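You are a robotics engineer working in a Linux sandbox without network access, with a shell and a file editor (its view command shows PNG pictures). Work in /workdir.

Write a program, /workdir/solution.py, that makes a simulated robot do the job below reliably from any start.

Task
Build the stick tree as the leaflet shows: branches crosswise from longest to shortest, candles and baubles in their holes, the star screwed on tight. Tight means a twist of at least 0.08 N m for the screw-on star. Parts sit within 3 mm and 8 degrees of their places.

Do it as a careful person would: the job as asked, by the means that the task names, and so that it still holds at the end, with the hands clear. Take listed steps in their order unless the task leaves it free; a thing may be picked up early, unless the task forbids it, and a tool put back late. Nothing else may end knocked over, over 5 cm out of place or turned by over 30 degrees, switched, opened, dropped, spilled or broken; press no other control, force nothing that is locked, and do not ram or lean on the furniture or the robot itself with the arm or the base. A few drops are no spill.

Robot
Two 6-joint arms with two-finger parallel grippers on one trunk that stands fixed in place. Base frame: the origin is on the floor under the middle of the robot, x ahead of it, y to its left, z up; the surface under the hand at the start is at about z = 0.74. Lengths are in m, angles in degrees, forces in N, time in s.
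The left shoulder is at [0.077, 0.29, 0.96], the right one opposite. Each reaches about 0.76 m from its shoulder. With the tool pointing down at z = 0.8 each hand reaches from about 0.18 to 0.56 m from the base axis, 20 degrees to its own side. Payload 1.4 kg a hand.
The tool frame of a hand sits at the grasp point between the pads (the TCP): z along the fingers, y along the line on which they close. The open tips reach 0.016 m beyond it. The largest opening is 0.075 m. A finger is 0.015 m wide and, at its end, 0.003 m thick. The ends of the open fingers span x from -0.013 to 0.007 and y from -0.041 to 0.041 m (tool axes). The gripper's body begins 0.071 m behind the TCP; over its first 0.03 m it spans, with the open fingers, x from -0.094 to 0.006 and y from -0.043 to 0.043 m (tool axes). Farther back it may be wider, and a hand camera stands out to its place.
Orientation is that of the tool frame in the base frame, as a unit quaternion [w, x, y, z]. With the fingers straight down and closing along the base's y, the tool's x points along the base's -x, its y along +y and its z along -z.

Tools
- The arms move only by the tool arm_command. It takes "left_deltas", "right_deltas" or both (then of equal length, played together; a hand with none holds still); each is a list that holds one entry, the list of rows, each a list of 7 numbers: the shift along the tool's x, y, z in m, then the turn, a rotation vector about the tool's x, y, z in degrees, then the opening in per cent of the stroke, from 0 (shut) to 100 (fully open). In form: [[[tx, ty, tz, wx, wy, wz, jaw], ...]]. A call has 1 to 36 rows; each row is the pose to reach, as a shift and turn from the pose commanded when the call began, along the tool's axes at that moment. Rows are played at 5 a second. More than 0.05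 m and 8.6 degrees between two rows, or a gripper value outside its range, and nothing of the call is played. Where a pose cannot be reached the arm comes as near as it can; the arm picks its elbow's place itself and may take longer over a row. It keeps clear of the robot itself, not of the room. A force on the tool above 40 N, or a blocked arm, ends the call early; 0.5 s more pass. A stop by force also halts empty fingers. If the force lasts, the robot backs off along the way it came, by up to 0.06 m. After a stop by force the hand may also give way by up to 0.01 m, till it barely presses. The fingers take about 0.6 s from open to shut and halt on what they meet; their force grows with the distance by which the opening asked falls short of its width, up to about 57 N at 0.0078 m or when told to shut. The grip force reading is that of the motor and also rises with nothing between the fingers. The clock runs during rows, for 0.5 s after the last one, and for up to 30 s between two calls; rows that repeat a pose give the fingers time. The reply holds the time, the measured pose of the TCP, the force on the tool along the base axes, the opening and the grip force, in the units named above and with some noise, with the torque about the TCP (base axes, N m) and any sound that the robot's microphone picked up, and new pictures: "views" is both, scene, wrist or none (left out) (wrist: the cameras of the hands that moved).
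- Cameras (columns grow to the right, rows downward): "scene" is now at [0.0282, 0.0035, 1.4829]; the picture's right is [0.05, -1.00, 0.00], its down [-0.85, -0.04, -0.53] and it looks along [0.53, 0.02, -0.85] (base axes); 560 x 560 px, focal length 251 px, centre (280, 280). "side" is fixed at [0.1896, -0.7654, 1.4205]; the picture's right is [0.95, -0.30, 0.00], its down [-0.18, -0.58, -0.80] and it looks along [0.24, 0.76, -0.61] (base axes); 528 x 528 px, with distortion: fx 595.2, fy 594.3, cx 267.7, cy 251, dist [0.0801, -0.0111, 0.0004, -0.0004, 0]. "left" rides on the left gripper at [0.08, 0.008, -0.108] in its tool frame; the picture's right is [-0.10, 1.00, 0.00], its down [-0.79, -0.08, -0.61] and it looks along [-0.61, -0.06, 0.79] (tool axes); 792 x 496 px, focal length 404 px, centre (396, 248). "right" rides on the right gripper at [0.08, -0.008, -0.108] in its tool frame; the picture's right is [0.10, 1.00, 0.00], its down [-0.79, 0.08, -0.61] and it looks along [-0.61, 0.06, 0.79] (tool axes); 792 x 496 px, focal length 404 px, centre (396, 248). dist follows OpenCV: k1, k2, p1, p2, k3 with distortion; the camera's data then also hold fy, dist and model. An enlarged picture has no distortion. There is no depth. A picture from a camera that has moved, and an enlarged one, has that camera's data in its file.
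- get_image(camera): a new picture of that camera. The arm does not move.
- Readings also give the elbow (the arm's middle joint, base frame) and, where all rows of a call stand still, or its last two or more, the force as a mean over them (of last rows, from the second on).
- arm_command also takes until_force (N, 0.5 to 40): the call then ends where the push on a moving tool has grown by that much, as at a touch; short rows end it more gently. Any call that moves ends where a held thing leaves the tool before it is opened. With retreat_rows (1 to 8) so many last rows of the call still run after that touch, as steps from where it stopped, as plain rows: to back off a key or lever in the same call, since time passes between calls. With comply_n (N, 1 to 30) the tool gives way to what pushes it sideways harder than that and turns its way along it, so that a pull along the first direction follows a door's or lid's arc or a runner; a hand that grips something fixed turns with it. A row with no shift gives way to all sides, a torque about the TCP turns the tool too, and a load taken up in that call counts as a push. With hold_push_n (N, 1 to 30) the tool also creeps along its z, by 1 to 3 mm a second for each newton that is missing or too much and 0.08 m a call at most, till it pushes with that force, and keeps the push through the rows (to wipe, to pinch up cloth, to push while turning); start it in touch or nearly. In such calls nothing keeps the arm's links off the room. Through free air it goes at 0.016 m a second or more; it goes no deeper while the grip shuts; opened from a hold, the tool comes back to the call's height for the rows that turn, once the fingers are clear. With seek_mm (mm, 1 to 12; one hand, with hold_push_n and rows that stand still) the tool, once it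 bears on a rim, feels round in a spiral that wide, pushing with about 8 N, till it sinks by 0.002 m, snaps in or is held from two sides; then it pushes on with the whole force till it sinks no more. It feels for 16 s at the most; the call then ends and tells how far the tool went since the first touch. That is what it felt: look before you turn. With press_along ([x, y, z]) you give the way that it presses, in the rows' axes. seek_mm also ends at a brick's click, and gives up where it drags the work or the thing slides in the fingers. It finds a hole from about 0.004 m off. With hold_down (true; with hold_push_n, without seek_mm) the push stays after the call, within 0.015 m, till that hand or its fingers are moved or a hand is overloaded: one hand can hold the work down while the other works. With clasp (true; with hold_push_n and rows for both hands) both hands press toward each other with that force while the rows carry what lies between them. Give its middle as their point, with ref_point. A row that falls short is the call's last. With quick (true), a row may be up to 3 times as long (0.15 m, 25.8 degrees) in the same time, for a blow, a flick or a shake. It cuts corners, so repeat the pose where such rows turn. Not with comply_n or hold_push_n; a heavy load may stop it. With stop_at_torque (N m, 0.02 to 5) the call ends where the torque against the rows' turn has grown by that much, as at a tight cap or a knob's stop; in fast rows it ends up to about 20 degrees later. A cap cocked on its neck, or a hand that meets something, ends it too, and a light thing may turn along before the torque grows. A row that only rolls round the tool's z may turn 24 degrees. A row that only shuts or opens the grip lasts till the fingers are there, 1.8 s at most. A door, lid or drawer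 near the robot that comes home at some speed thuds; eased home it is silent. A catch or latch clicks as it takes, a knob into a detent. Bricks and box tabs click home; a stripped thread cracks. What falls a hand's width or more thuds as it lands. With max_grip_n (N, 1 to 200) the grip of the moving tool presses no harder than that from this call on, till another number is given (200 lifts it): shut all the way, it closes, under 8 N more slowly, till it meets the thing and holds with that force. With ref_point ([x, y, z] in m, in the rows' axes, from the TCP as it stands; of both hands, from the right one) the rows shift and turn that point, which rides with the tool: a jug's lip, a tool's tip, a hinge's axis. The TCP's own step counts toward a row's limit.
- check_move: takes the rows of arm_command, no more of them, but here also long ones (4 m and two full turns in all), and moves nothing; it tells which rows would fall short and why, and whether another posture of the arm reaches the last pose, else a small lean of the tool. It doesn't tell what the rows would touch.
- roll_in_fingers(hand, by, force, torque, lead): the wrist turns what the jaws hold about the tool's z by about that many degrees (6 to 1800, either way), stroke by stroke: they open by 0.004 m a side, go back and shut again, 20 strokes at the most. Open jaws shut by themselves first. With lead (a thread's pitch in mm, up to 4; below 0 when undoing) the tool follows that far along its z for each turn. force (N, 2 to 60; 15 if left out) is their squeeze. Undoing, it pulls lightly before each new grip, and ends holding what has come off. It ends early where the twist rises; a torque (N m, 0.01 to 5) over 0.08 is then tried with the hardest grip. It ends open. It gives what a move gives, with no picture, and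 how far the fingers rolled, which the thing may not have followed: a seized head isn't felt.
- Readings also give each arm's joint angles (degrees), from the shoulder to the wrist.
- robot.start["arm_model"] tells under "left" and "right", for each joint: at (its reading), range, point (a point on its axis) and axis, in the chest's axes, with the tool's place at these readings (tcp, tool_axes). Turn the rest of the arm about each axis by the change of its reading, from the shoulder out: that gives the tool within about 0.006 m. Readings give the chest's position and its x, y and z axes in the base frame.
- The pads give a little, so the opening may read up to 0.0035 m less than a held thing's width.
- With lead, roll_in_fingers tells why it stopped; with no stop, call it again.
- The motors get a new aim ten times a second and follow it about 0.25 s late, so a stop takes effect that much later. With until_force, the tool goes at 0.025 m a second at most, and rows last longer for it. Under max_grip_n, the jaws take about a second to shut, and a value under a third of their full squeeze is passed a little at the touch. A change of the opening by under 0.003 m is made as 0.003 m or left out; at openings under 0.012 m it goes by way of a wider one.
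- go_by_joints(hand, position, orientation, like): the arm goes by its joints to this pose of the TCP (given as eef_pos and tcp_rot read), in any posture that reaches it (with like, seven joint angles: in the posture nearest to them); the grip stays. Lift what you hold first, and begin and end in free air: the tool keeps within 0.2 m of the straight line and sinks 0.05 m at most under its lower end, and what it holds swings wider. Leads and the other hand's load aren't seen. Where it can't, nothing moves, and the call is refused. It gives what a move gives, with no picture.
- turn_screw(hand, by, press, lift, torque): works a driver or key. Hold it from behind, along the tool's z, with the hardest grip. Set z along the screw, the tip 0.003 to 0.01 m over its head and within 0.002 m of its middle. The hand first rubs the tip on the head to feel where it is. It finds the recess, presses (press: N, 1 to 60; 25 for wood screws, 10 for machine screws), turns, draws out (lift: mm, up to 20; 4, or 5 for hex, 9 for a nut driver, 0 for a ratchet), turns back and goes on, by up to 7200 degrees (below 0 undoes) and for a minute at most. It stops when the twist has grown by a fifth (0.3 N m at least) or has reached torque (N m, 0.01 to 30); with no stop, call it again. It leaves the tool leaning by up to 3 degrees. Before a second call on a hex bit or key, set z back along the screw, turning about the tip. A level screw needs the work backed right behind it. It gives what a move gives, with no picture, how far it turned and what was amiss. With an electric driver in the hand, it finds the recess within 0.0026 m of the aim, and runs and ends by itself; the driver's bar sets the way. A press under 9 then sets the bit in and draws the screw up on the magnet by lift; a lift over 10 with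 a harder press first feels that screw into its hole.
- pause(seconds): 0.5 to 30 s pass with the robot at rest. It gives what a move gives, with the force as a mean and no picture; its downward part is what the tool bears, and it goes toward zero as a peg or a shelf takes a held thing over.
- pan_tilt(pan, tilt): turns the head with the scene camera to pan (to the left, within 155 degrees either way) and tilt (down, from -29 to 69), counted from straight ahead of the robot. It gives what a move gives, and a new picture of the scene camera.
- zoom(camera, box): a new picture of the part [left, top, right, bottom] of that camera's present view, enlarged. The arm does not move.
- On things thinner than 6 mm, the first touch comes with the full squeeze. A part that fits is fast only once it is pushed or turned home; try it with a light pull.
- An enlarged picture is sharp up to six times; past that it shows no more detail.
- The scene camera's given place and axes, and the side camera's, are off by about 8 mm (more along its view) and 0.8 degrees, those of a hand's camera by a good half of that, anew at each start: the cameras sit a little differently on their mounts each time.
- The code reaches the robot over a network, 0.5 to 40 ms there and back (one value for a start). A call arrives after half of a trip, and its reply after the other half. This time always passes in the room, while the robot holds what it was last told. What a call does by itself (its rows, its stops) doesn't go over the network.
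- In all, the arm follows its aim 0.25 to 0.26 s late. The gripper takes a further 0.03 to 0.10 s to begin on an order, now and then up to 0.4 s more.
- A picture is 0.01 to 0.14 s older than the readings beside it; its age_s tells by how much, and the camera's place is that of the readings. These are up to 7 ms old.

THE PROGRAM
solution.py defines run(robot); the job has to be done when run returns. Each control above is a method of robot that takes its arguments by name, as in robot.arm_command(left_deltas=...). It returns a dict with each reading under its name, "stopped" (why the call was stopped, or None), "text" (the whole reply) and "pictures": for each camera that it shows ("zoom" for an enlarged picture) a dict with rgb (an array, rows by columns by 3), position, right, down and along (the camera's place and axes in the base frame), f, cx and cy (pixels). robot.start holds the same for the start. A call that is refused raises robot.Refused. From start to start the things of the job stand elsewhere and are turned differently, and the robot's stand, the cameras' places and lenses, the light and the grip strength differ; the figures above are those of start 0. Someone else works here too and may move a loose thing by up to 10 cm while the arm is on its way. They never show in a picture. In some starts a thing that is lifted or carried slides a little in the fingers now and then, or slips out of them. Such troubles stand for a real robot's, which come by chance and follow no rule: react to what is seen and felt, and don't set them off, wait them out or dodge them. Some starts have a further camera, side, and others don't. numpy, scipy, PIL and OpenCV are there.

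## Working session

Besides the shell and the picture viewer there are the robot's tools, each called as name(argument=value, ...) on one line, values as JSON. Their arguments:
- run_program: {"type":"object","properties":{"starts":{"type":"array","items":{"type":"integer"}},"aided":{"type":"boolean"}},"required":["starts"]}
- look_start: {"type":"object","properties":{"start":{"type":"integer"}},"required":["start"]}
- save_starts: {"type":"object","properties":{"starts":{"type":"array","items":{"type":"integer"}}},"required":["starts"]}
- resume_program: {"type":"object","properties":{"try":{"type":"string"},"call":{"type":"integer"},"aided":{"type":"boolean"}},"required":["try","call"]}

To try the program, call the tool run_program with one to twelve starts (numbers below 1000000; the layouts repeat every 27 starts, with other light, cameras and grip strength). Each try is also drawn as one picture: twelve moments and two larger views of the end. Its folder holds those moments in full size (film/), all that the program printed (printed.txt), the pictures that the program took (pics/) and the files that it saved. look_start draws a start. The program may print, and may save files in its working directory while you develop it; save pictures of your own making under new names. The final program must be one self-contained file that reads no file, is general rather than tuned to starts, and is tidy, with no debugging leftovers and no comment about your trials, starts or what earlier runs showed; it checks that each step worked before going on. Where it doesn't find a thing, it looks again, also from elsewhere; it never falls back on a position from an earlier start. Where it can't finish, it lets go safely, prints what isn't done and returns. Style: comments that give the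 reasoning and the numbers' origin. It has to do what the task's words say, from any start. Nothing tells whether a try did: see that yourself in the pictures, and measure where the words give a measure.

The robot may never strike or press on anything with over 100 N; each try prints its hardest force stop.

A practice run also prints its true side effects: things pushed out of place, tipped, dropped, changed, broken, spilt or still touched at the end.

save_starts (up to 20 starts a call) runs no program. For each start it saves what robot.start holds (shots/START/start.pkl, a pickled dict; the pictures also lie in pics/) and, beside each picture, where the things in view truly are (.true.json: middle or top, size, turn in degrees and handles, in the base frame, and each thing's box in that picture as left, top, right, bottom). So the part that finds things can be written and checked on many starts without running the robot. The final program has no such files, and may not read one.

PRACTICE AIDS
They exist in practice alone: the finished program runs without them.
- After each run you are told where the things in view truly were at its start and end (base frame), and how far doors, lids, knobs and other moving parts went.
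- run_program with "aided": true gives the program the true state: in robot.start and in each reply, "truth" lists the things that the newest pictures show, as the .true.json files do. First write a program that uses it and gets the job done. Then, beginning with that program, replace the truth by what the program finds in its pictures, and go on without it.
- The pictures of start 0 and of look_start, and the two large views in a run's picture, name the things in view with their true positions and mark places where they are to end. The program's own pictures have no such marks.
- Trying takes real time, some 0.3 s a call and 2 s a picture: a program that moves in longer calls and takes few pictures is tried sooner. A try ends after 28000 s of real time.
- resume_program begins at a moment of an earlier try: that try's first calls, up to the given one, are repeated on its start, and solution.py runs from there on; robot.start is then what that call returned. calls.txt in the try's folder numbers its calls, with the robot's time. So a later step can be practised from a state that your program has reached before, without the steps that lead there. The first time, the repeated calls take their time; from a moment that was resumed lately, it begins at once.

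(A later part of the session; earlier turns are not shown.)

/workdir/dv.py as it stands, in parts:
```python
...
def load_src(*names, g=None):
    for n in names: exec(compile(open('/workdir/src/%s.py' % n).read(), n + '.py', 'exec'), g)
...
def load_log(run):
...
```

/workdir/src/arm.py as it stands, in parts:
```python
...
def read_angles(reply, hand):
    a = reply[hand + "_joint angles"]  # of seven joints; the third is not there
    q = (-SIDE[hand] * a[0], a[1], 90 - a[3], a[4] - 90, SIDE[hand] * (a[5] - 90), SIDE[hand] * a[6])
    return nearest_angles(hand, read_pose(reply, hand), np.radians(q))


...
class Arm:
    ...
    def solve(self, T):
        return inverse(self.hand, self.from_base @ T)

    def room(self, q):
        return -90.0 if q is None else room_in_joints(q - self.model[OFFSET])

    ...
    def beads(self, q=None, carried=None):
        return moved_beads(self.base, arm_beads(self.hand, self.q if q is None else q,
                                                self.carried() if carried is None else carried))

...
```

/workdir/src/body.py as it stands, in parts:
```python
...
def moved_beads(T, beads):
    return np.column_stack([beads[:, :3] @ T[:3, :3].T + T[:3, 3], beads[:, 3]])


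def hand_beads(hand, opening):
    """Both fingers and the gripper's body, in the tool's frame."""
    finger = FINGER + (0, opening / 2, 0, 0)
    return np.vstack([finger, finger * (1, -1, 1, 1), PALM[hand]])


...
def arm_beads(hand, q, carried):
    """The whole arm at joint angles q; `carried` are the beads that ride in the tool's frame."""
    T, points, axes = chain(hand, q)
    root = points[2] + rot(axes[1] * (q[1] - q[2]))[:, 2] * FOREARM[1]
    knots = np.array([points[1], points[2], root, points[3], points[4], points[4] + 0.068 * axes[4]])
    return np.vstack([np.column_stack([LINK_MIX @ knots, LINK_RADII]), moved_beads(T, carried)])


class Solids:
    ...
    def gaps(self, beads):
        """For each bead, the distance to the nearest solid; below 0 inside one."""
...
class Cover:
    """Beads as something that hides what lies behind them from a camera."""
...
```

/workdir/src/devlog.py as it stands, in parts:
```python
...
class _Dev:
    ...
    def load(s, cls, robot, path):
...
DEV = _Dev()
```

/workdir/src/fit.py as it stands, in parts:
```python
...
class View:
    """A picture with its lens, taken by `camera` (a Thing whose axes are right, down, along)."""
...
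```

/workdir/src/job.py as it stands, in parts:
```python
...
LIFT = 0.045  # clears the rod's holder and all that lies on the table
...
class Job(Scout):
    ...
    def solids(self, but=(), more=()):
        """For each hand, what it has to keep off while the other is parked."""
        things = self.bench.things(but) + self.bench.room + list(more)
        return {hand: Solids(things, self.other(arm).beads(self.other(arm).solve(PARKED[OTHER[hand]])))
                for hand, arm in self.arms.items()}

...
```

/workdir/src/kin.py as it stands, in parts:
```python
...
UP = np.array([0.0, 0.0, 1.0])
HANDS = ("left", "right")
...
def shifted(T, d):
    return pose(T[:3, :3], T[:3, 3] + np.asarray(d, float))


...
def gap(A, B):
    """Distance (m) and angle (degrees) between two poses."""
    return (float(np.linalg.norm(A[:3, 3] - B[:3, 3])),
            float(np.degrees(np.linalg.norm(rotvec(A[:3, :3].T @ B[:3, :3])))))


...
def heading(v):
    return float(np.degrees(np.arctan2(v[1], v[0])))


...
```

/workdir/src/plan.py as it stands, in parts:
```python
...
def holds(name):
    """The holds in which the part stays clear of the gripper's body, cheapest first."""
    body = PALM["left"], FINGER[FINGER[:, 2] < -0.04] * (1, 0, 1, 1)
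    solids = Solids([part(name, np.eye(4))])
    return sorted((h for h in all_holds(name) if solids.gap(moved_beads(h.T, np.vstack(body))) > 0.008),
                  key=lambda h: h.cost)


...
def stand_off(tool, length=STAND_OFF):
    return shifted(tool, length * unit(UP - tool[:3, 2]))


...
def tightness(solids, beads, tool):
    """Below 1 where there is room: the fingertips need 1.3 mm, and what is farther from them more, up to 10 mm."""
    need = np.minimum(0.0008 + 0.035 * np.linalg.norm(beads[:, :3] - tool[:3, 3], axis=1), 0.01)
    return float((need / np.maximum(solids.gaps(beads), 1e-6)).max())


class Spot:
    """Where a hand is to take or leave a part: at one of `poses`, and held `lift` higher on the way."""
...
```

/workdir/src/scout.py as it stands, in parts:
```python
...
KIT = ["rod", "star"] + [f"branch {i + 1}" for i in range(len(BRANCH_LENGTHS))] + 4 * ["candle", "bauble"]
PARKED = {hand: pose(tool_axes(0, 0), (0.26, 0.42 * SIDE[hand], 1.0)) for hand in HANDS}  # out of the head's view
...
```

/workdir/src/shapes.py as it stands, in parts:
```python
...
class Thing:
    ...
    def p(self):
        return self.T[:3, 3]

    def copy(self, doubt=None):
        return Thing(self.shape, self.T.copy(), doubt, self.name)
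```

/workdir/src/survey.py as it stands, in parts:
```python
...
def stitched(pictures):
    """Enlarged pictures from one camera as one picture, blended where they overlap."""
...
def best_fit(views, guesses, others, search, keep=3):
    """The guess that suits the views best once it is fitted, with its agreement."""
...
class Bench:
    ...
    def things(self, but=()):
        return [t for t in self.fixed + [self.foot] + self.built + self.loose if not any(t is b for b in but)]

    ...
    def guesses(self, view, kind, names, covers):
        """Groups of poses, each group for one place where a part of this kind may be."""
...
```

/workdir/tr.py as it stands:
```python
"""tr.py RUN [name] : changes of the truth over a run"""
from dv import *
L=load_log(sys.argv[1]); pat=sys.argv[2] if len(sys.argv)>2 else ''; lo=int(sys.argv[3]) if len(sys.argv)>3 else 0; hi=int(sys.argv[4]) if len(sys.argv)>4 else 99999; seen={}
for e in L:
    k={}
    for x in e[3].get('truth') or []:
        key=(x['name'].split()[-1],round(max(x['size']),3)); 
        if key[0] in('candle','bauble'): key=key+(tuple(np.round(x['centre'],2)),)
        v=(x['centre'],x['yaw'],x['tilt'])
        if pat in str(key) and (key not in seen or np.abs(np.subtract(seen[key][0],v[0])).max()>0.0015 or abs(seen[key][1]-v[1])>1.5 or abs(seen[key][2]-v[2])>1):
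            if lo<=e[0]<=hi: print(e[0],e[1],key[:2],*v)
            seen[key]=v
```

```bash
cd /workdir && echo == 0; tail -22 runs/014_start0/dev.txt | cut -c1-200; echo == 18; grep -v "settle\|calib\|held" runs/014_start18/dev.txt | sed -n '22,75p' | cut -c1-200; grep TROUBLE runs/014_start*/dev.txt; grep JAM runs/014_start*/dev.txt
```

```text
== 0
[124] travel right 30 rows, miss [-1.4 -1.7 -1.1] [-0.22  0.29  0.27  0.47 -0.1   0.13] None
[125] pick branch 2 score 0.98 seen 103 moved 0.0019 0.3
[127] pick branch 2 score 0.99 seen 93 moved 0.0011 0.3
[128]    settle [ 0.1  2.3 -4.8] back [-0.1  0.7  1.3]
[129]    settle [ 1.6 -1.5  0.6] back 
[130]    settle [-2.7 -0.9 -1.9] back 
[131]    settle [-0.9 -0.8 -0.2] back 
[131] at grip [-0.9 -0.8 -0.2] opening 0.036 asked 0.036000000000000004
[132] gripped 0.0269 0.028
[134]    held branch 2 0.99 None [-0.5  0.2  1.  -5.4 -2.1 -1.8]
[134] lifted 0.97 100 grip off [ 0.1  0.3  0.  -5.3 -2.2 -1.4]
[135] travel right 22 rows, miss [-2.1 -0.3 -6.3] [ 0.14  0.1  -1.06 -0.32  0.11  0.07] branch 2
[136] travel left 15 rows, miss [-0.5  0.5  2.4] [ 0.03 -0.47 -0.05  0.22  0.07  0.06] None
[139]    held branch 2 0.97 None [ 0.7 -0.4 -0.6  8.   5.  -3.1]
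[139] line up branch 2 score 0.99 230 on 0.90 45 [  3.12   0.11 -22.09] [ 0.9 -0.8 -0.4]
[140]    settle [-2.2 -1.8 -5. ] back [ 0.  -0.1  1.2]
[141]    settle [-0.7  1.2 -1.3] back 
[142]    settle [-0.4  0.6  0. ] back 
[145]    held branch 2 0.98 None [-0.  -0.2  0.2  1.5  0.8  0.7]
[145] line up branch 2 score 0.98 229 on 0.90 48 [-0.76  0.31 -0.02] [-0.5 -0.1  0.1]
[146] lowered to 0.145 [-0.6  1.  -0.5 -1.4 -0.7  3.1]
[147] lowered to 0.133 [ 0.5  0.3  1.7  4.6 -6.2  0.8]
== 18
[44] travel right 10 rows, miss [ 0.1  1.2 -0.8] [ 0.24 -0.25 -0.4  -0.32 -0.01 -0.32] None
[44] saved awake 44
[44] fetch rod left cost 3.8 play 0.008 0.008
[45] travel left 24 rows, miss [-0.1 -0.7  2.4] [-0.09 -0.18 -0.19 -0.55  0.14 -0.09] None
[46] pick rod score 0.97 seen 67 moved 0.0064 2.3
[48] pick rod score 0.99 seen 69 moved 0.0062 2.2
[50] at grip [ 0.8 -1.3  0. ] opening 0.0275 asked 0.028
[51] gripped 0.0111 0.012
[53] lifted 0.97 30 grip off [ 0.3 -0.9 -0.7 -7.7  2.1 -7.8]
[54] travel left 8 rows, miss [ 0.7 -1.6  0.1] [-0.05  0.28  0.29 -0.22  0.03  0.12] rod
[55] travel right 13 rows, miss [ 2.2  0.2 -1.8] [ 0.03  0.15 -0.22 -1.55 -0.06 -0.96] None
[58] line up rod score 0.98 97 on 1.00 39 [  4.82   1.01 -28.76] [-0.  -1.9  0.4]
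[63] line up rod score 0.97 138 on 1.00 37 [-0.58 -0.4   0.33] [ 0.  -0.1  1.1]
[64] lowered to 0.033 [ 0.1 -0.4  0.6  0.9 -1.4  1.8]
[65] lowered to 0.021 [-0.3 -0.3  0.4  0.7 -0.8 -1. ]
[66] lowered to -0.002 [ 0.1 -0.5  1.5  2.   0.2 -1. ]
[71] left rod 0.96 [ -0.2   0.8   0.1   1.8   0.4 -22. ] rod [ -0.2   0.8   0.1   1.8   0.4 -22. ] foot [ 0.3 -0.8 -0.   0.   0.  -2.5]
[71] saved rod 71
[71] fetch branch 1 left cost 8.0 play 0.008 0.008
[72] travel right 14 rows, miss [1.1 0.6 1.8] [ 0.08  0.    0.45  0.24  0.2  -0.09] None
[73] travel left 22 rows, miss [ 1. -1. -1.] [-0.13  0.39  0.35  0.06  0.12  0.23] None
[74] pick branch 1 score 0.77 seen 64 moved 0.0036 0.3
[76] pick branch 1 score 0.60 seen 84 moved 0.0069 15.8
[80] at grip [ 1.2 -1.1  0.7] opening 0.036 asked 0.036000000000000004
[81] gripped 0.0111 0.02
[82] TROUBLE the fingers missed the branch 1
[84] travel left 13 rows, miss [-1.9  5.  -2.3] [ 1.71 -0.67 -1.02 -1.18 -1.17 -1.69] None
[87] survey [('branch 8', [0.381, 0.17, 0.759]), ('branch 2', [0.552, -0.319, 0.759]), ('branch 7', [0.37, -0.298, 0.759]), ('branch 3', [0.432, -0.319, 0.759]), ('branch 6', [0.324, -0.178, 0.759]), 
[87] fetch branch 1 left cost 5.7 play 0.004 0.008
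[88] travel left 12 rows, miss [4.5 1.5 6.8] [ 0.4  -0.3   0.7   0.39 -1.03 -0.92] None
[89] pick branch 1 score 0.99 seen 79 moved 0.0006 1.5
[91] pick branch 1 score 0.98 seen 101 moved 0.0007 1.5
[98] at grip [ -7.5   1.8 -18.8] opening 0.036 asked 0.036000000000000004
[99] gripped 0.0 0.028
[100] TROUBLE the fingers missed the branch 1
[102] travel left 12 rows, miss [-0.6  4.  -1.2] [ 1.49 -0.8  -0.85 -1.18 -1.36 -1.86] None
[105] survey [('branch 8', [0.381, 0.17, 0.759]), ('branch 2', [0.552, -0.319, 0.759]), ('branch 7', [0.37, -0.297, 0.76]), ('branch 3', [0.432, -0.319, 0.759]), ('branch 6', [0.324, -0.178, 0.759]), 
[105] fetch branch 1 left cost 5.6 play 0.004 0.008
[106] travel left 12 rows, miss [2.6 1.7 8.5] [ 0.43 -1.01 -0.15  0.11 -0.88 -0.73] None
[107] pick branch 1 score 0.98 seen 75 moved 0.0007 1.5
[109] pick branch 1 score 0.99 seen 106 moved 0.0007 1.4
[116] at grip [ -7.7   2.1 -18.6] opening 0.036 asked 0.036000000000000004
[117] gripped 0.0 0.028
[118] TROUBLE the fingers missed the branch 1
[120] travel left 12 rows, miss [-2.5  5.  -2. ] [ 1.63 -0.69 -1.   -0.99 -1.05 -2.08] None
[123] survey [('branch 8', [0.381, 0.17, 0.759]), ('branch 2', [0.552, -0.319, 0.759]), ('branch 7', [0.37, -0.297, 0.76]), ('branch 3', [0.432, -0.319, 0.759]), ('branch 6', [0.323, -0.178, 0.759]), 
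[123] fetch branch 1 left cost 5.9 play 0.004 0.008
[124] travel left 12 rows, miss [3.3 1.7 6.9] [ 0.45 -0.5   0.36  0.4  -1.   -1.04] None
[125] pick branch 1 score 1.00 seen 78 moved 0.0012 1.5
[127] pick branch 1 score 0.99 seen 99 moved 0.0014 1.4
[134] at grip [-2.  -1.8 -5. ] opening 0.036 asked 0.036000000000000004
[135] gripped 0.0274 0.028
[137] lifted 1.00 92 grip off [ 3.1 -0.8  4.7 15.8  9.2 -3. ]
[138] travel left 16 rows, miss [-4.8  4.6  8.1] [ 0.28 -2.97 -3.58 -1.06 -0.05 -0.25] branch 1
runs/014_start18/dev.txt:[82] TROUBLE the fingers missed the branch 1
runs/014_start18/dev.txt:[100] TROUBLE the fingers missed the branch 1
runs/014_start18/dev.txt:[118] TROUBLE the fingers missed the branch 1
runs/014_start18/dev.txt:[347] TROUBLE the branch 1 jams
runs/014_start18/dev.txt:[566] TROUBLE the branch 1 jams
runs/014_start18/dev.txt:[571] TROUBLE the branch 1 is not to be seen
runs/014_start4/dev.txt:[254] TROUBLE no way to bring the branch 7 within reach
runs/014_start4/dev.txt:[259] TROUBLE no way to bring the branch 7 within reach
runs/014_start4/dev.txt:[262] TROUBLE no way to bring the branch 7 within reach
runs/014_start4/dev.txt:[265] TROUBLE no way to bring the branch 7 within reach
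runs/014_start4/dev.txt:[268] TROUBLE no way to bring the branch 7 within reach
runs/014_start4/dev.txt:[271] TROUBLE no way to bring the branch 7 within reach
runs/014_start9/dev.txt:[80] TROUBLE the branch 1 slipped out of the fingers
runs/014_start18/dev.txt:[190] JAM
runs/014_start18/dev.txt:[241] JAM
runs/014_start18/dev.txt:[293] JAM
runs/014_start18/dev.txt:[346] JAM
runs/014_start18/dev.txt:[424] JAM
runs/014_start18/dev.txt:[472] JAM
runs/014_start18/dev.txt:[519] JAM
runs/014_start18/dev.txt:[565] JAM
```

```bash
cd /workdir && python - <<'EOF'
from dv import *
L=load_log('014_start0'); e=[x for x in L if x[1]=='arm_command'][-1]; print(e[0], e[3]['text'][:1500]); print(np.array(e[2]['right_deltas'][0]))
EOF
```

```text
148 time_s: 230.8
left_eef_pos: [0.4638, 0.0714, 1.0317]
left_tcp_rot: [0.627, 0.36, 0.593, -0.355]
left_ft_force: [-0.2, 0.2, 2.3]
left_wrist_torque: [0.07, -0.02, 0.01]
left_gripper_width: 0.0749
left_finger_force: 0.1
left_joint angles: [14.4, 8.6, 0.0, 133.4, -55.2, 43.6, 0.5]
left_elbow: [0.117, 0.2848, 1.221]
right_eef_pos: [0.3863, -0.005, 0.9435]
right_tcp_rot: [0.282, -0.014, 0.959, -0.012]
right_ft_force: [0.1, 0.1, 1.4]
right_wrist_torque: [-0.03, 0.08, -0.01]
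right_gripper_width: 0.0269
right_finger_force: 55.7
right_joint angles: [47.5, 23.6, 0.0, 86.3, 47.3, 114.1, 41.0]
right_elbow: [0.145, -0.207, 1.2021]
right hand out of reach, approached as far as the arm can: row 5 (row 5: the arm would meet the other arm; short by 0.005 m and 0.0 degrees)
right joints allow a turn about the tool's z of: [70.0, 0.0]
chest position: [-0.0, -0.0001, 0.96]
chest axes: [[1.0, 0.0, 0.0], [0.0, 1.0, 0.0], [0.0, 0.0, 1.0]]
head pan, tilt: [0.0, 58.0]
[[ 0.0103  0.0032  0.0123  0.3279  0.6492 -0.757   0.    ]
 [ 0.0203  0.0035  0.0263  1.1312  1.6024 -1.3114  0.    ]
 [ 0.025   0.0042  0.0325  1.1825  1.6531 -0.5369  0.    ]
 [ 0.033   0.0088  0.0363  0.7837  1.6957 -1.2119  0.    ]
 [ 0.0377  0.0089  0.0425  0.8243  1.754  -1.2301  0.    ]
 [ 0.0424  0.009   0.0487  0.8649  1.8124 -1.2482  0.    ]
 [ 0.0424  0.009   0.0487  0.8649  1.8124 -1.2482  0.    ]
 [ 0.0424  0.009   0.0487  0.8649  1.8124 -1.2482  0.    ]]
```

```bash
cd /workdir && python - <<'EOF'
from dv import *
L=load_log('014_start18')
for e in L:
    if e[1]!='note' and (e[3].get('stopped') or 'out of reach' in e[3].get('text','')): print(e[0],e[1],e[3].get('stopped'),'|',[l for l in e[3]['text'].split('\n') if 'stop' in l or 'reach' in l or 'command' in l])
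EOF
python tr.py 014_start18 0.25 70 145; python lk.py 014_start18 0.7 2 74 76 89 91
```

```text
81 arm_command stopped in row 3 (left hand): the force on the tool passed its limit at 40 N (the readings are from after the stop); the commanded pose is now the measured one | ['stops so far: 1, the hardest at 40 N', 'stopped in row 3 (left hand): the force on the tool passed its limit at 40 N (the readings are from after the stop); the commanded pose is now the measured one']
81 arm_command ('branch', 0.25) [0.51, 0.211, 0.759] -85.0 0
130 arm_command ('branch', 0.25) [0.512, 0.211, 0.759] -87.0 0
136 arm_command ('branch', 0.25) [0.51, 0.211, 0.806] -86.0 0
138 arm_command ('branch', 0.25) [0.495, -0.047, 1.023] -90.0 1
143 arm_command ('branch', 0.25) [0.493, -0.049, 1.006] -90.0 2
144 arm_command ('branch', 0.25) [0.496, -0.049, 1.007] -90.0 2
145 arm_command ('branch', 0.25) [0.496, -0.049, 1.003] -90.0 1
```

View /workdir/tmp/a.png

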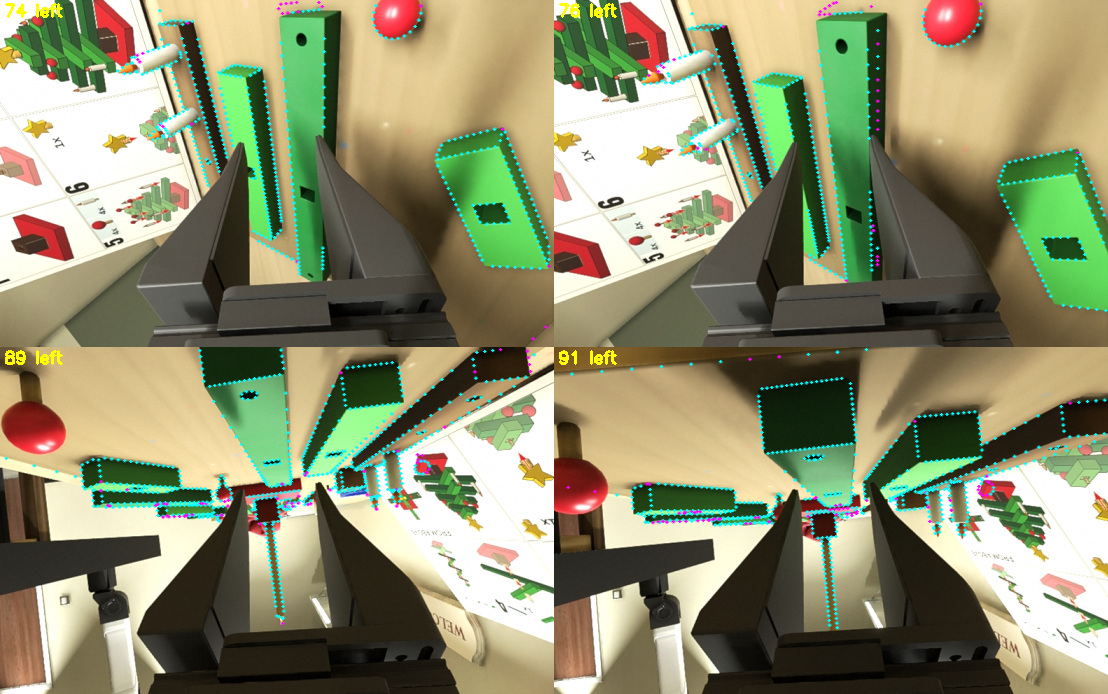

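```bash
cd /workdir && cat > rp.py <<'EOF'
"""replay helpers: a fake robot that answers picture calls from a log"""
from dv import *
import types
load_src('head','kin','shapes','fit','parts','body','survey','eye','arm','rig','plan','scout','job','devlog',g=globals())
DEV.out=sys.stdout
def P(p): return dict(p,rgb=p['rgb'])
def zooms(L,n):
    Z=[]
    for e in [x for x in L if x[0]<=n and x[1]!='note'][::-1]:
        if e[1]=='zoom': Z.insert(0,P(e[3]['pictures']['zoom']))
        elif Z: break
    return stitched(Z)
def state(run,tag):
    return DEV.load(Job,None,sorted(glob.glob('/workdir/runs/%s*/state_%s_*.pkl'%(run,tag)))[0])
EOF
cat > t30.py <<'EOF'
from rp import *
run=sys.argv[1]; L=load_log(run); job=state(run,'awake')
for t in job.bench.loose: print(t.name,t.p.round(3),'z axis',t.T[:3,2].round(2),round(heading(t.T[:,0])))
job.bench.loose=[]; view=View(zooms(L,10),job.head.copy())
covers=[Cover(a.beads(a.solve(PARKED[a.hand])),0.002) for a in job.arms.values()]+job.bench.room[1:]
for g in job.bench.guesses(view,'branch',[n for n in KIT if n.startswith('br')],covers):
    if g:
        for t in g: 
            b,s=best_fit([view],[t],job.bench.things()+covers,0.004,4); print('  ',b.name,b.p.round(3),b.T[:3,2].round(2),'%.2f'%s)
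    print('-')
EOF
python t30.py 014_start18
```

```text
branch 8 [0.381 0.171 0.759] z axis [-0. -0.  1.] -57
branch 2 [ 0.552 -0.319  0.759] z axis [-0.01 -0.    1.  ] -90
branch 7 [ 0.37  -0.298  0.759] z axis [-0.03 -0.    1.  ] 10
branch 1 [0.485 0.195 0.78 ] z axis [ 0.82 -0.    0.58] 90
branch 3 [ 0.432 -0.319  0.759] z axis [-0. -0.  1.] -90
branch 6 [ 0.324 -0.178  0.759] z axis [0.01 0.   1.  ] -57
branch 4 [0.553 0.206 0.759] z axis [-0.01  0.    1.  ] 90
branch 5 [0.353 0.044 0.759] z axis [-0. -0.  1.] -49
star [ 0.475 -0.348  0.756] z axis [ 0.91 -0.4  -0.02] 66
bauble [ 0.604 -0.187  0.749] z axis [-0.01  0.    1.  ] 6
bauble [0.443 0.08  0.749] z axis [-0.01 -0.03  1.  ] -13
bauble [ 0.353 -0.403  0.749] z axis [-0.05 -0.07  1.  ] 2
bauble [0.722 0.004 0.749] z axis [0.02 0.02 1.  ] 5
candle [ 0.615 -0.222  0.751] z axis [-0.  0.  1.] 0
candle [ 0.615 -0.277  0.751] z axis [-0.  0.  1.] 0
candle [0.615 0.109 0.751] z axis [-0. -0.  1.] 0
candle [0.616 0.164 0.751] z axis [0. 0. 1.] 0
rod [0.617 0.019 0.749] z axis [ 0. -0.  1.] 0
   branch 1 [0.494 0.206 0.757] [-0.02 -0.01  1.  ] 0.93
-
   branch 1 [0.494 0.206 0.757] [-0.02 -0.01  1.  ] 0.93
   branch 1 [0.497 0.206 0.76 ] [0.9  0.01 0.43] 0.96
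-
   branch 3 [ 0.434 -0.32   0.756] [-0.03  0.01  1.  ] 0.95
   branch 4 [ 0.433 -0.318  0.758] [-0.01 -0.04  1.  ] 0.74
-
   branch 3 [ 0.434 -0.32   0.756] [-0.03  0.01  1.  ] 0.96
   branch 3 [ 0.434 -0.319  0.758] [-0.9  -0.   -0.44] 0.53
-
   branch 2 [ 0.553 -0.319  0.758] [-0.02  0.    1.  ] 0.94
-
   branch 1 [ 0.554 -0.319  0.757] [-0.03 -0.    1.  ] 0.77
   branch 1 [ 0.559 -0.318  0.758] [-0.87  0.   -0.5 ] 0.77
   branch 2 [ 0.554 -0.319  0.757] [-0.03  0.    1.  ] 0.97
   branch 2 [ 0.555 -0.317  0.761] [-0.88 -0.   -0.48] 0.67
-
   branch 5 [0.354 0.044 0.758] [-0.01 -0.01  1.  ] 0.87
-
   branch 4 [0.354 0.044 0.758] [ 0.   -0.02  1.  ] 0.65
   branch 4 [0.35  0.047 0.758] [-0.71 -0.69 -0.15] 0.30
   branch 5 [0.354 0.044 0.758] [-0.01 -0.01  1.  ] 0.83
   branch 5 [0.35  0.042 0.758] [-0.74 -0.66 -0.12] 0.45
   branch 6 [0.354 0.044 0.758] [ 0.01 -0.04  1.  ] 0.77
   branch 6 [0.35  0.043 0.757] [-0.73 -0.67 -0.12] 0.45
-
   branch 4 [0.554 0.206 0.757] [-0.02 -0.01  1.  ] 0.91
-
   branch 4 [0.554 0.206 0.757] [-0.02 -0.    1.  ] 0.92
   branch 4 [0.556 0.205 0.76 ] [ 0.87 -0.01  0.49] 0.74
-
   branch 5 [ 0.325 -0.179  0.757] [-0.03  0.02  1.  ] 0.57
   branch 6 [ 0.325 -0.179  0.757] [-0.01  0.    1.  ] 0.95
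-
   branch 5 [ 0.325 -0.179  0.757] [-0.03  0.03  1.  ] 0.56
   branch 5 [ 0.318 -0.175  0.757] [-0.82 -0.57 -0.07] 0.48
   branch 6 [ 0.325 -0.179  0.757] [-0.01  0.    1.  ] 0.95
   branch 6 [ 0.321 -0.18   0.757] [-0.84 -0.54 -0.06] 0.55
-
   branch 7 [ 0.34  -0.302  0.757] [-0.    0.01  1.  ] 0.96
-
   branch 6 [ 0.34  -0.302  0.757] [-0.01  0.02  1.  ] 0.58
   branch 6 [ 0.326 -0.3    0.757] [ 0.13 -0.98  0.13] 0.37
   branch 7 [ 0.34  -0.302  0.757] [-0.    0.02  1.  ] 0.96
   branch 7 [ 0.338 -0.299  0.757] [ 0.12 -0.98  0.13] 0.57
-
   branch 8 [0.382 0.17  0.757] [-0.02 -0.01  1.  ] 1.00
-
   branch 8 [0.382 0.17  0.757] [-0.02 -0.01  1.  ] 1.00
   branch 8 [0.379 0.168 0.756] [-0.84 -0.54 -0.07] 0.53
-
   branch 8 [0.761 0.099 0.759] [-0.08  0.    1.  ] 0.49
   branch 8 [0.762 0.098 0.759] [ 0.12 -0.98  0.13] 0.37
-
-
-
```

```bash
cd /workdir && cat > t31.py <<'EOF'
from rp import *
job=state('014_start4','branch6'); seat=job.seats[7]
t=[t for t in job.bench.loose if t.name==seat.name][0]; print(t.T, job.bench.frame[:3,3])
S=job.solids([t]); here=Spot(t.name,[t.T],LIFT,S); print(len(here.poses))
print('gap lifted',S['left'].gap(moved_beads(shifted(t.T,LIFT*UP),t.shape.beads)))
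for h in holds(t.name)[:200]:
    for a in job.arms.values():
        for T,_ in here.poses:
            tool=T@h.T; q=a.solve(tool)
            if a.room(q)>3:
                r=min(a.room(a.solve(stand_off(tool))),a.room(a.solve(shifted(tool,LIFT*UP))))
                c=hand_beads(a.hand,h.width+0.004); b=moved_beads(tool,c); g=S[a.hand].gaps(b)
                if r>3 and h.width>0.025: print(a.hand,'%.2f'%h.cost,'z',tool[:3,2].round(2),'room %.0f'%r,'tight %.2f'%min(99,tightness(S[a.hand],b,tool)),'gap %.4f'%g.min(),b[g.argmin()].round(3),'arm %.3f'%S[a.hand].gap(a.beads(q,c)[:16]))
EOF
python t31.py | head -40; grep -n "branch 7" runs/014_start4/dev.txt | cut -c1-400 | head -3; python tr.py 014_start4 0.1\)
```

```text
[[ 0.0919  0.9039 -0.4178  0.2554]
 [-0.9958  0.0838 -0.0378 -0.0162]
 [ 0.0009  0.4195  0.9078  0.7554]
 [ 0.      0.      0.      1.    ]] [0.4407 0.0489 0.749 ]
2
gap lifted 0.04144627057626716
left 0.18 z [ 0.39 -0.54 -0.74] room 23 tight 99.00 gap -0.0159 [0.182 0.066 0.897 0.033] arm -0.027
right 0.18 z [ 0.29  0.6  -0.74] room 16 tight 99.00 gap -0.0008 [ 0.179 -0.034  0.844  0.015] arm -0.013
left 0.21 z [ 0.37 -0.64 -0.67] room 17 tight 99.00 gap -0.0180 [0.174 0.1   0.907 0.033] arm -0.031
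right 0.21 z [ 0.25  0.69 -0.68] room 11 tight 99.00 gap -0.0003 [ 0.18  -0.047  0.846  0.015] arm -0.010
left 0.22 z [ 0.39 -0.54 -0.74] room 26 tight 99.00 gap -0.0147 [0.183 0.053 0.897 0.033] arm -0.026
right 0.22 z [ 0.29  0.6  -0.74] room 18 tight 99.00 gap -0.0020 [ 0.178 -0.021  0.844  0.015] arm -0.014
left 0.25 z [ 0.37 -0.64 -0.67] room 20 tight 99.00 gap -0.0172 [0.175 0.087 0.907 0.033] arm -0.030
right 0.25 z [ 0.25  0.69 -0.68] room 13 tight 99.00 gap -0.0015 [ 0.179 -0.034  0.846  0.015] arm -0.011
left 0.37 z [ 0.39 -0.54 -0.74] room 28 tight 99.00 gap -0.0138 [0.184 0.043 0.897 0.033] arm -0.026
right 0.37 z [ 0.29  0.6  -0.74] room 19 tight 99.00 gap -0.0029 [ 0.177 -0.011  0.844  0.015] arm -0.015
left 0.40 z [ 0.37 -0.64 -0.67] room 22 tight 99.00 gap -0.0166 [0.176 0.078 0.907 0.033] arm -0.029
right 0.40 z [ 0.25  0.69 -0.68] room 14 tight 99.00 gap -0.0024 [ 0.178 -0.024  0.846  0.015] arm -0.012
left 0.41 z [ 0.41 -0.43 -0.8 ] room 30 tight 99.00 gap -0.0151 [0.181 0.047 0.902 0.033] arm -0.022
right 0.41 z [ 0.33  0.5  -0.8 ] room 21 tight 99.00 gap -0.0030 [ 0.194 -0.091  0.902  0.033] arm -0.014
left 0.45 z [ 0.41 -0.43 -0.8 ] room 33 tight 99.00 gap -0.0140 [0.183 0.034 0.902 0.033] arm -0.022
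right 0.45 z [ 0.33  0.5  -0.8 ] room 23 tight 99.00 gap -0.0041 [ 0.193 -0.078  0.902  0.033] arm -0.015
left 0.48 z [ 0.34 -0.74 -0.58] room 11 tight 99.00 gap -0.0197 [0.178 0.123 0.894 0.033] arm -0.029
right 0.48 z [ 0.2   0.79 -0.58] room 7 tight 4.00 gap 0.0012 [ 0.181 -0.063  0.846  0.015] arm -0.003
left 0.52 z [ 0.34 -0.74 -0.58] room 14 tight 99.00 gap -0.0185 [0.179 0.11  0.894 0.033] arm -0.028
right 0.52 z [ 0.2   0.79 -0.58] room 9 tight 99.00 gap -0.0000 [ 0.18  -0.05   0.846  0.015] arm -0.004
left 0.55 z [ 0.39 -0.54 -0.74] room 31 tight 99.00 gap -0.0127 [0.185 0.031 0.897 0.033] arm -0.025
right 0.55 z [ 0.29  0.6  -0.74] room 21 tight 99.00 gap -0.0040 [0.176 0.001 0.844 0.015] arm -0.016
left 0.58 z [ 0.37 -0.64 -0.67] room 24 tight 99.00 gap -0.0158 [0.177 0.066 0.907 0.033] arm -0.028
right 0.58 z [ 0.25  0.69 -0.68] room 16 tight 99.00 gap -0.0035 [ 0.176 -0.012  0.846  0.015] arm -0.013
left 0.60 z [ 0.41 -0.43 -0.8 ] room 35 tight 99.00 gap -0.0131 [0.183 0.024 0.902 0.033] arm -0.021
right 0.60 z [ 0.33  0.5  -0.8 ] room 25 tight 99.00 gap -0.0050 [ 0.192 -0.068  0.902  0.033] arm -0.015
left 0.67 z [ 0.34 -0.74 -0.58] room 16 tight 99.00 gap -0.0176 [0.18  0.1   0.894 0.033] arm -0.027
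right 0.67 z [ 0.2   0.79 -0.58] room 10 tight 99.00 gap -0.0009 [ 0.179 -0.04   0.846  0.015] arm -0.005
left 0.78 z [ 0.41 -0.43 -0.8 ] room 38 tight 99.00 gap -0.0121 [0.185 0.012 0.902 0.033] arm -0.021
right 0.78 z [ 0.33  0.5  -0.8 ] room 27 tight 99.00 gap -0.0061 [ 0.191 -0.057  0.902  0.033] arm -0.016
left 0.84 z [ 0.43 -0.22 -0.88] room 44 tight 99.00 gap -0.0119 [0.183 0.01  0.906 0.033] arm -0.018
right 0.84 z [ 0.38  0.29 -0.88] room 33 tight 99.00 gap -0.0065 [ 0.189 -0.055  0.906  0.033] arm -0.014
left 0.85 z [ 0.34 -0.74 -0.58] room 18 tight 99.00 gap -0.0165 [0.181 0.088 0.894 0.033] arm -0.026
right 0.85 z [ 0.2   0.79 -0.58] room 12 tight 99.00 gap -0.0020 [ 0.178 -0.028  0.846  0.015] arm -0.006
4:[10] survey [('branch 3', [0.425, -0.211, 0.759]), ('branch 2', [0.517, -0.161, 0.758]), ('branch 5', [0.282, 0.123, 0.759]), ('branch 4', [0.358, 0.369, 0.757]), ('branch 7', [0.254, -0.015, 0.756]), ('branch 1', [0.442, 0.312, 0.757]), ('branch 6', [0.305, -0.15, 0.758]), ('branch 8', [0.477, 0.137, 0.757]), ('star', [0.374, 0.013, 0.755]), ('bauble', [0.589, -0.162, 0.748]), ('bauble', [0.541
219:[254] TROUBLE no way to bring the branch 7 within reach
222:[259] survey [('branch 7', [0.255, -0.016, 0.755]), ('branch 8', [0.477, 0.137, 0.759]), ('star', [0.373, 0.013, 0.758]), ('bauble', [0.54, -0.321, 0.749]), ('bauble', [0.492, 0.2, 0.749]), ('bauble', [0.539, 0.166, 0.748]), ('candle', [0.564, -0.172, 0.751]), ('candle', [0.564, -0.117, 0.751]), ('candle', [0.563, 0.27, 0.751]), ('candle', [0.564, 0.214, 0.751]), ('bauble', [0.589, -0.162, 0.7
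0 start ('branch', 0.1) [0.264, -0.014, 0.755] -85.0 26
```

```bash
cd /workdir && cat > t32.py <<'EOF'
from rp import *
L=load_log('014_start0'); e=[x for x in L if x[1]=='arm_command'][-1][3]; job=state('014_start0','branch1')
B={h:arm_beads(h,read_angles(e,h),hand_beads(h,e[h+'_gripper_width'])) for h in HANDS}
D=cdist(B['left'][:,:3],B['right'][:,:3])-B['left'][:,3:]-B['right'][:,3]; i,j=np.unravel_index(D.argmin(),D.shape); print(D.min(),i,j,len(B['left']),B['left'][i],B['right'][j])
for h,a in job.arms.items(): a.read=read_angles(e,h); a.opening=e[h+'_gripper_width']; B[h]=a.beads()
D=cdist(B['left'][:,:3],B['right'][:,:3])-B['left'][:,3:]-B['right'][:,3]; i,j=np.unravel_index(D.argmin(),D.shape); print(D.min(),i,j,B['left'][i],B['right'][j])
EOF
python t32.py; grep -v "settle\|calib\|travel" runs/014_start9/dev.txt | cut -c1-175 | sed -n '6,400p' | grep -v "lowered\|pick\|grip\|saved" | head -90
```

```text
0.003506042909788523 59 96 120 [0.4332 0.0445 1.0428 0.002 ] [0.4176 0.0317 1.0462 0.015 ]
0.009963137900169049 56 51 [0.4493 0.0285 1.0272 0.0018] [0.4339 0.0144 1.035  0.0105]
[44] fetch rod right cost 4.0 play 0.008 0.008
[53]    held rod 0.99 None [-0.1 -0.9  0.6 -4.9 -0.6 -2.1]
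[58]    held rod 0.95 None [ -2.1   0.1   3.8  20.6 -16.1   5.8]
[58] line up rod score 0.97 102 on 0.95 87 [ -2.42   0.34 -31.42] [0.2 0.8 1.4]
[62]    held rod 1.00 None [ 0.4  0.1 -0.7 -0.5  1.2  0.6]
[62] line up rod score 1.00 110 on 0.95 79 [ 0.53 -0.61 -0.76] [-0.2  0.1  0.2]
[70] left rod 0.97 [-0.2  0.4 -0.9 -2.8  2.9 12.4] rod [-0.2  0.4 -0.9 -2.8  2.9 12.4] foot [-0.3 -0.  -0.  -0.   0.  -3. ]
[70] fetch branch 1 left cost 4.5 play 0.008 0.008
[80] TROUBLE the branch 1 slipped out of the fingers
[87] survey [('branch 5', [0.288, 0.282, 0.759]), ('branch 2', [0.5, -0.268, 0.758]), ('branch 6', [0.434, -0.31, 0.759]), ('branch 8', [0.294, 0.034, 0.759]), ('branch 3', [0
[87] fetch branch 1 right cost 5.9 play 0.004 0.008
[98]    held branch 1 0.91 0 [  0.4  -0.4   0.6 -14.1   0.4   1.9]
[104]    held branch 1 0.93 0 [ -3.1   1.5  -2.2  -3.3 -34.2 -11.6]
[104] line up branch 1 score 0.93 284 on 0.95 40 [  1.41  -1.85 -27.46] [-2.   0.2 -0.2]
[111]    held branch 1 0.95 None [-0.1  0.1 -0.1 -1.6 -0.7 -1.6]
[111] line up branch 1 score 0.98 223 on 0.99 46 [ 1.91 -1.12  1.93] [ 0.  -0.1  0.2]
[117]    held branch 1 0.95 None [-0.  -0.6 -0.2  4.9 -0.6  2.1]
[117] line up branch 1 score 0.97 221 on 0.98 46 [-1.13 -1.46 -0.24] [0.  0.7 0.4]
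[123]    held branch 1 0.96 None [ 0.1 -0.   0.1 -0.5  1.2  0. ]
[123] line up branch 1 score 0.95 222 on 0.99 45 [ 4.33 -0.92  3.04] [ 0.2 -0.6 -0.1]
[130]    held branch 1 0.89 None [ 0.   0.3  0.1 -3.6  0.6 -0.8]
[130] line up branch 1 score 0.89 260 on 0.99 45 [ 0.69 -1.83  0.67] [ 0.  -0.3 -0.1]
[136]    held branch 1 0.93 None [-0.   0.1  0.1 -2.5  0.3 -0.4]
[136] line up branch 1 score 0.98 222 on 0.99 45 [ 0.7  -0.92  3.58] [ 0.1 -0.3  0.4]
[142]    held branch 1 0.93 None [-0.   0.2  0.1 -3.   0.2 -0. ]
[142] line up branch 1 score 0.97 223 on 0.99 44 [ 1.2  -1.6   0.05] [-0.2  0.3  0.1]
[156] left branch 1 0.99 [ -2.2  -0.2  -0.3   5.1   1.3 -13.9] rod [ -1.5  -0.5  -0.6  -2.1  -9.2 -11.1] foot [ 1.9  1.  -0.  -0.1  0.   0.5]
[156] fetch branch 2 right cost 4.7 play 0.004 0.008
[170]    held branch 2 0.99 None [-0.5 -0.3  0.1 -7.3  0.   2.1]
[175]    held branch 2 0.96 None [ 0.4 -0.2 -0.3  2.6  3.9 -0.9]
[175] line up branch 2 score 0.97 270 on 0.75 65 [  2.52  -1.84 -24.29] [ 0.6 -0.6 -0.1]
[182]    held branch 2 0.95 None [-0.  -0.2  0.3  2.5  1.3  0. ]
[182] line up branch 2 score 0.97 261 on 0.88 50 [-0.32 -1.45  0.65] [ 0.3 -0.1  0.2]
[188]    held branch 2 0.96 None [-0.1  0.   0.  -0.2 -0.4  0.1]
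[188] line up branch 2 score 0.96 263 on 0.78 60 [ 0.28 -0.71 -1.66] [ 0.   0.3 -0. ]
[198] left branch 2 0.96 [ 0.1  1.5 -0.   2.8 10.1  0.1] rod [ -0.7   0.1  -0.3 -18.8   9.3   6.8] foot [ 0.9 -0.1 -0.1 -1.1 -9.6  0.4]
[198] fetch branch 3 right cost 6.1 play 0.004 0.008
[209]    held branch 3 1.00 None [-0.3 -0.6 -0.1  3.1 -5.2 -2.1]
[214]    held branch 3 0.97 None [-0.  -0.2  0.3  7.6  1.1 -3.1]
[214] line up branch 3 score 0.97 260 on 0.90 42 [  0.46  -3.62 -28.41] [ 0.1  0.7 -0.2]
[219]    held branch 3 0.98 None [ 0.2  0.1  0.3 -2.7  3.6  0.7]
[219] line up branch 3 score 1.00 182 on 0.88 45 [ 0.22 -0.23  2.1 ] [ 0.2 -0.2  0.5]
[229] left branch 3 0.92 [-0.4  1.3 -0.2  2.1 17.   2.5] rod [ 0.2 -0.3 -0.2 -9.5 -3.8  9.7] foot [  0.5   0.2  -0.    2.4 -10.3 -14.7]
[229] fetch branch 4 left cost 4.2 play 0.004 0.008
[241]    held branch 4 0.99 None [-0.8 -0.  -0.1 -0.2 -4.9 -2. ]
[246]    held branch 4 0.76 -40 [  0.1   1.9   0.4 -20.5   2.6 -12.2]
[246] line up branch 4 score 0.91 219 on 0.82 75 [  1.31  -1.65 -28.46] [ 0.1  0.3 -0.7]
[253]    held branch 4 0.94 None [ 0.1  0.2  0.3 -6.3  2.1  1.7]
[253] line up branch 4 score 0.94 205 on 0.95 62 [-0.13  1.26  0.4 ] [0.1 0.  0. ]
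[257]    held branch 4 0.92 None [ 0.   0.6  0.2 -9.3  1.9 -1.9]
[257] line up branch 4 score 0.98 198 on 0.89 63 [ 0.55 -1.26  1.26] [ 0.1 -0.2 -0.1]
[262]    held branch 4 0.93 None [ 0.1  0.4  0.2 -5.4  1.8 -1.1]
[262] line up branch 4 score 0.90 209 on 0.90 62 [-0.38  0.08  0.23] [0.2 0.1 0.1]
[272] left branch 4 1.00 [-0.4 -0.7 -0.  -0.1  6.8 -8.4] rod [ -0.3   0.2  -0.7   5.7 -12.4  -4.9] foot [ -0.2   0.4  -0.1   0.3  -5.6 -13.2]
[272] fetch branch 5 right cost 3.3 play 0.004 0.008
[287]    held branch 5 0.97 None [ 0.1 -0.4  0.4 -3.4 -3.5 -6.5]
[292]    held branch 5 0.77 -40 [ -1.3   1.7   0.2 -16.1 -20.1 -13.4]
[292] line up branch 5 score 1.00 368 on 0.81 83 [  6.07  -0.85 -29.63] [-0.4  0.3 -0.2]
[299]    held branch 5 0.88 -40 [-0.   0.5 -0.5 -7.7  2.8 -1.8]
[299] line up branch 5 score 0.98 366 on 0.85 54 [ 0.32 -1.45  1.65] [0.4 0.1 0.3]
[305]    held branch 5 0.91 None [-0.2  0.4 -0.  -9.6 -1.3  1.1]
[305] line up branch 5 score 0.99 365 on 0.85 56 [ 1.46 -0.69  2.01] [-0.2  0.1  0.1]
[310]    held branch 5 0.85 -40 [-0.2  0.4 -0.1 -9.8 -2.8  3.3]
[310] line up branch 5 score 0.99 364 on 0.82 57 [ 0.74 -0.83  0.3 ] [-0.1 -0.2  0.1]
[319] left branch 5 0.88 [-0.8  1.3 -0.3  7.7 11.9 -1. ] rod [  1.2   0.1   0.1  -6.7 -14.2  -7. ] foot [ -0.2   0.4  -0.1   0.3  -5.6 -13.2]
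[319] fetch branch 6 right cost 3.7 play 0.004 0.008
[330]    held branch 6 1.00 None [-0.3 -0.2 -0.8 -6.  -4.4 -9.5]
[335]    held branch 6 0.89 None [-0.2  0.   0.2  0.8 -2.8  0.7]
[335] line up branch 6 score 0.97 217 on 0.89 67 [ -0.68  -3.69 -29.27] [0.6 0.3 0.3]
[342]    held branch 6 0.90 None [ 0.1  0.1  0.2 -1.3  2.6  0.6]
[342] line up branch 6 score 0.92 227 on 0.94 35 [-0.55 -1.55  0.5 ] [-0.1 -0.1  0.3]
[348]    held branch 6 0.93 None [-0.1 -0.   0.3  0.8  0.8  0.1]
[348] line up branch 6 score 0.93 227 on 0.97 35 [ 0.31 -1.65 -0.22] [ 0.1  0.  -0.1]
[354]    held branch 6 0.94 None [ 0.  -0.   0.1  0.3  1.1 -0. ]
[354] line up branch 6 score 0.93 225 on 0.94 35 [ 1.23 -0.21  0.06] [0.1 0.  0. ]
[358]    held branch 6 0.93 None [ 0.  -0.   0.1  1.1  1.1 -0.5]
[358] line up branch 6 score 0.93 226 on 0.97 34 [ 0.12 -0.34  0.08] [0.2 0.1 0. ]
[367] left branch 6 0.98 [-0.3  0.8  0.2  1.1  7.2 -2.7] rod [ 0.2 -0.5  0.3 -6.9 -4.2 -8.1] foot [ 0.2  0.7 -0.2  1.7 -5.9 -2.6]
[367] shift aside branch 7 right [ 0.3698 -0.3092  0.759 ]
[377]    held branch 7 0.80 -40 [-0.1 -0.5  0.3 -0.9  1.2  4.4]
[379]    held branch 7 0.92 None [-0.   0.   0.1 -1.  -0.3 -0.7]
[384] put down branch 7 score 1.00 off 0.0006 0.3
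[384] fetch branch 7 right cost 3.7 play 0.004 0.008
[396]    held branch 7 1.00 None [-0.6  0.   0.5 -7.6 -3.8 -9.2]
[401]    held branch 7 0.98 None [ 0.6 -0.4 -0.6  8.3  6.5  2.2]
[401] line up branch 7 score 0.97 288 on 0.85 78 [  0.94   0.31 -27.82] [0.2 0.  0.4]
[405]    held branch 7 0.92 None [ 0.2  0.1  0.2 -3.6  5.1  0.4]
[405] line up branch 7 score 0.99 206 on 0.95 32 [ 0.09 -0.02  2.59] [ 0.3 -0.2  0.1]
[413] left branch 7 0.87 [-1.2  0.8 -0.4 11.7  6.7  2.6] rod [-0.1 -0.8 -0.5 -5.6 -5.1  1.2] foot [-0.5  0.7  0.1 -2.3  0.3  1.2]
[413] fetch branch 8 right cost 3.5 play 0.004 0.008
```

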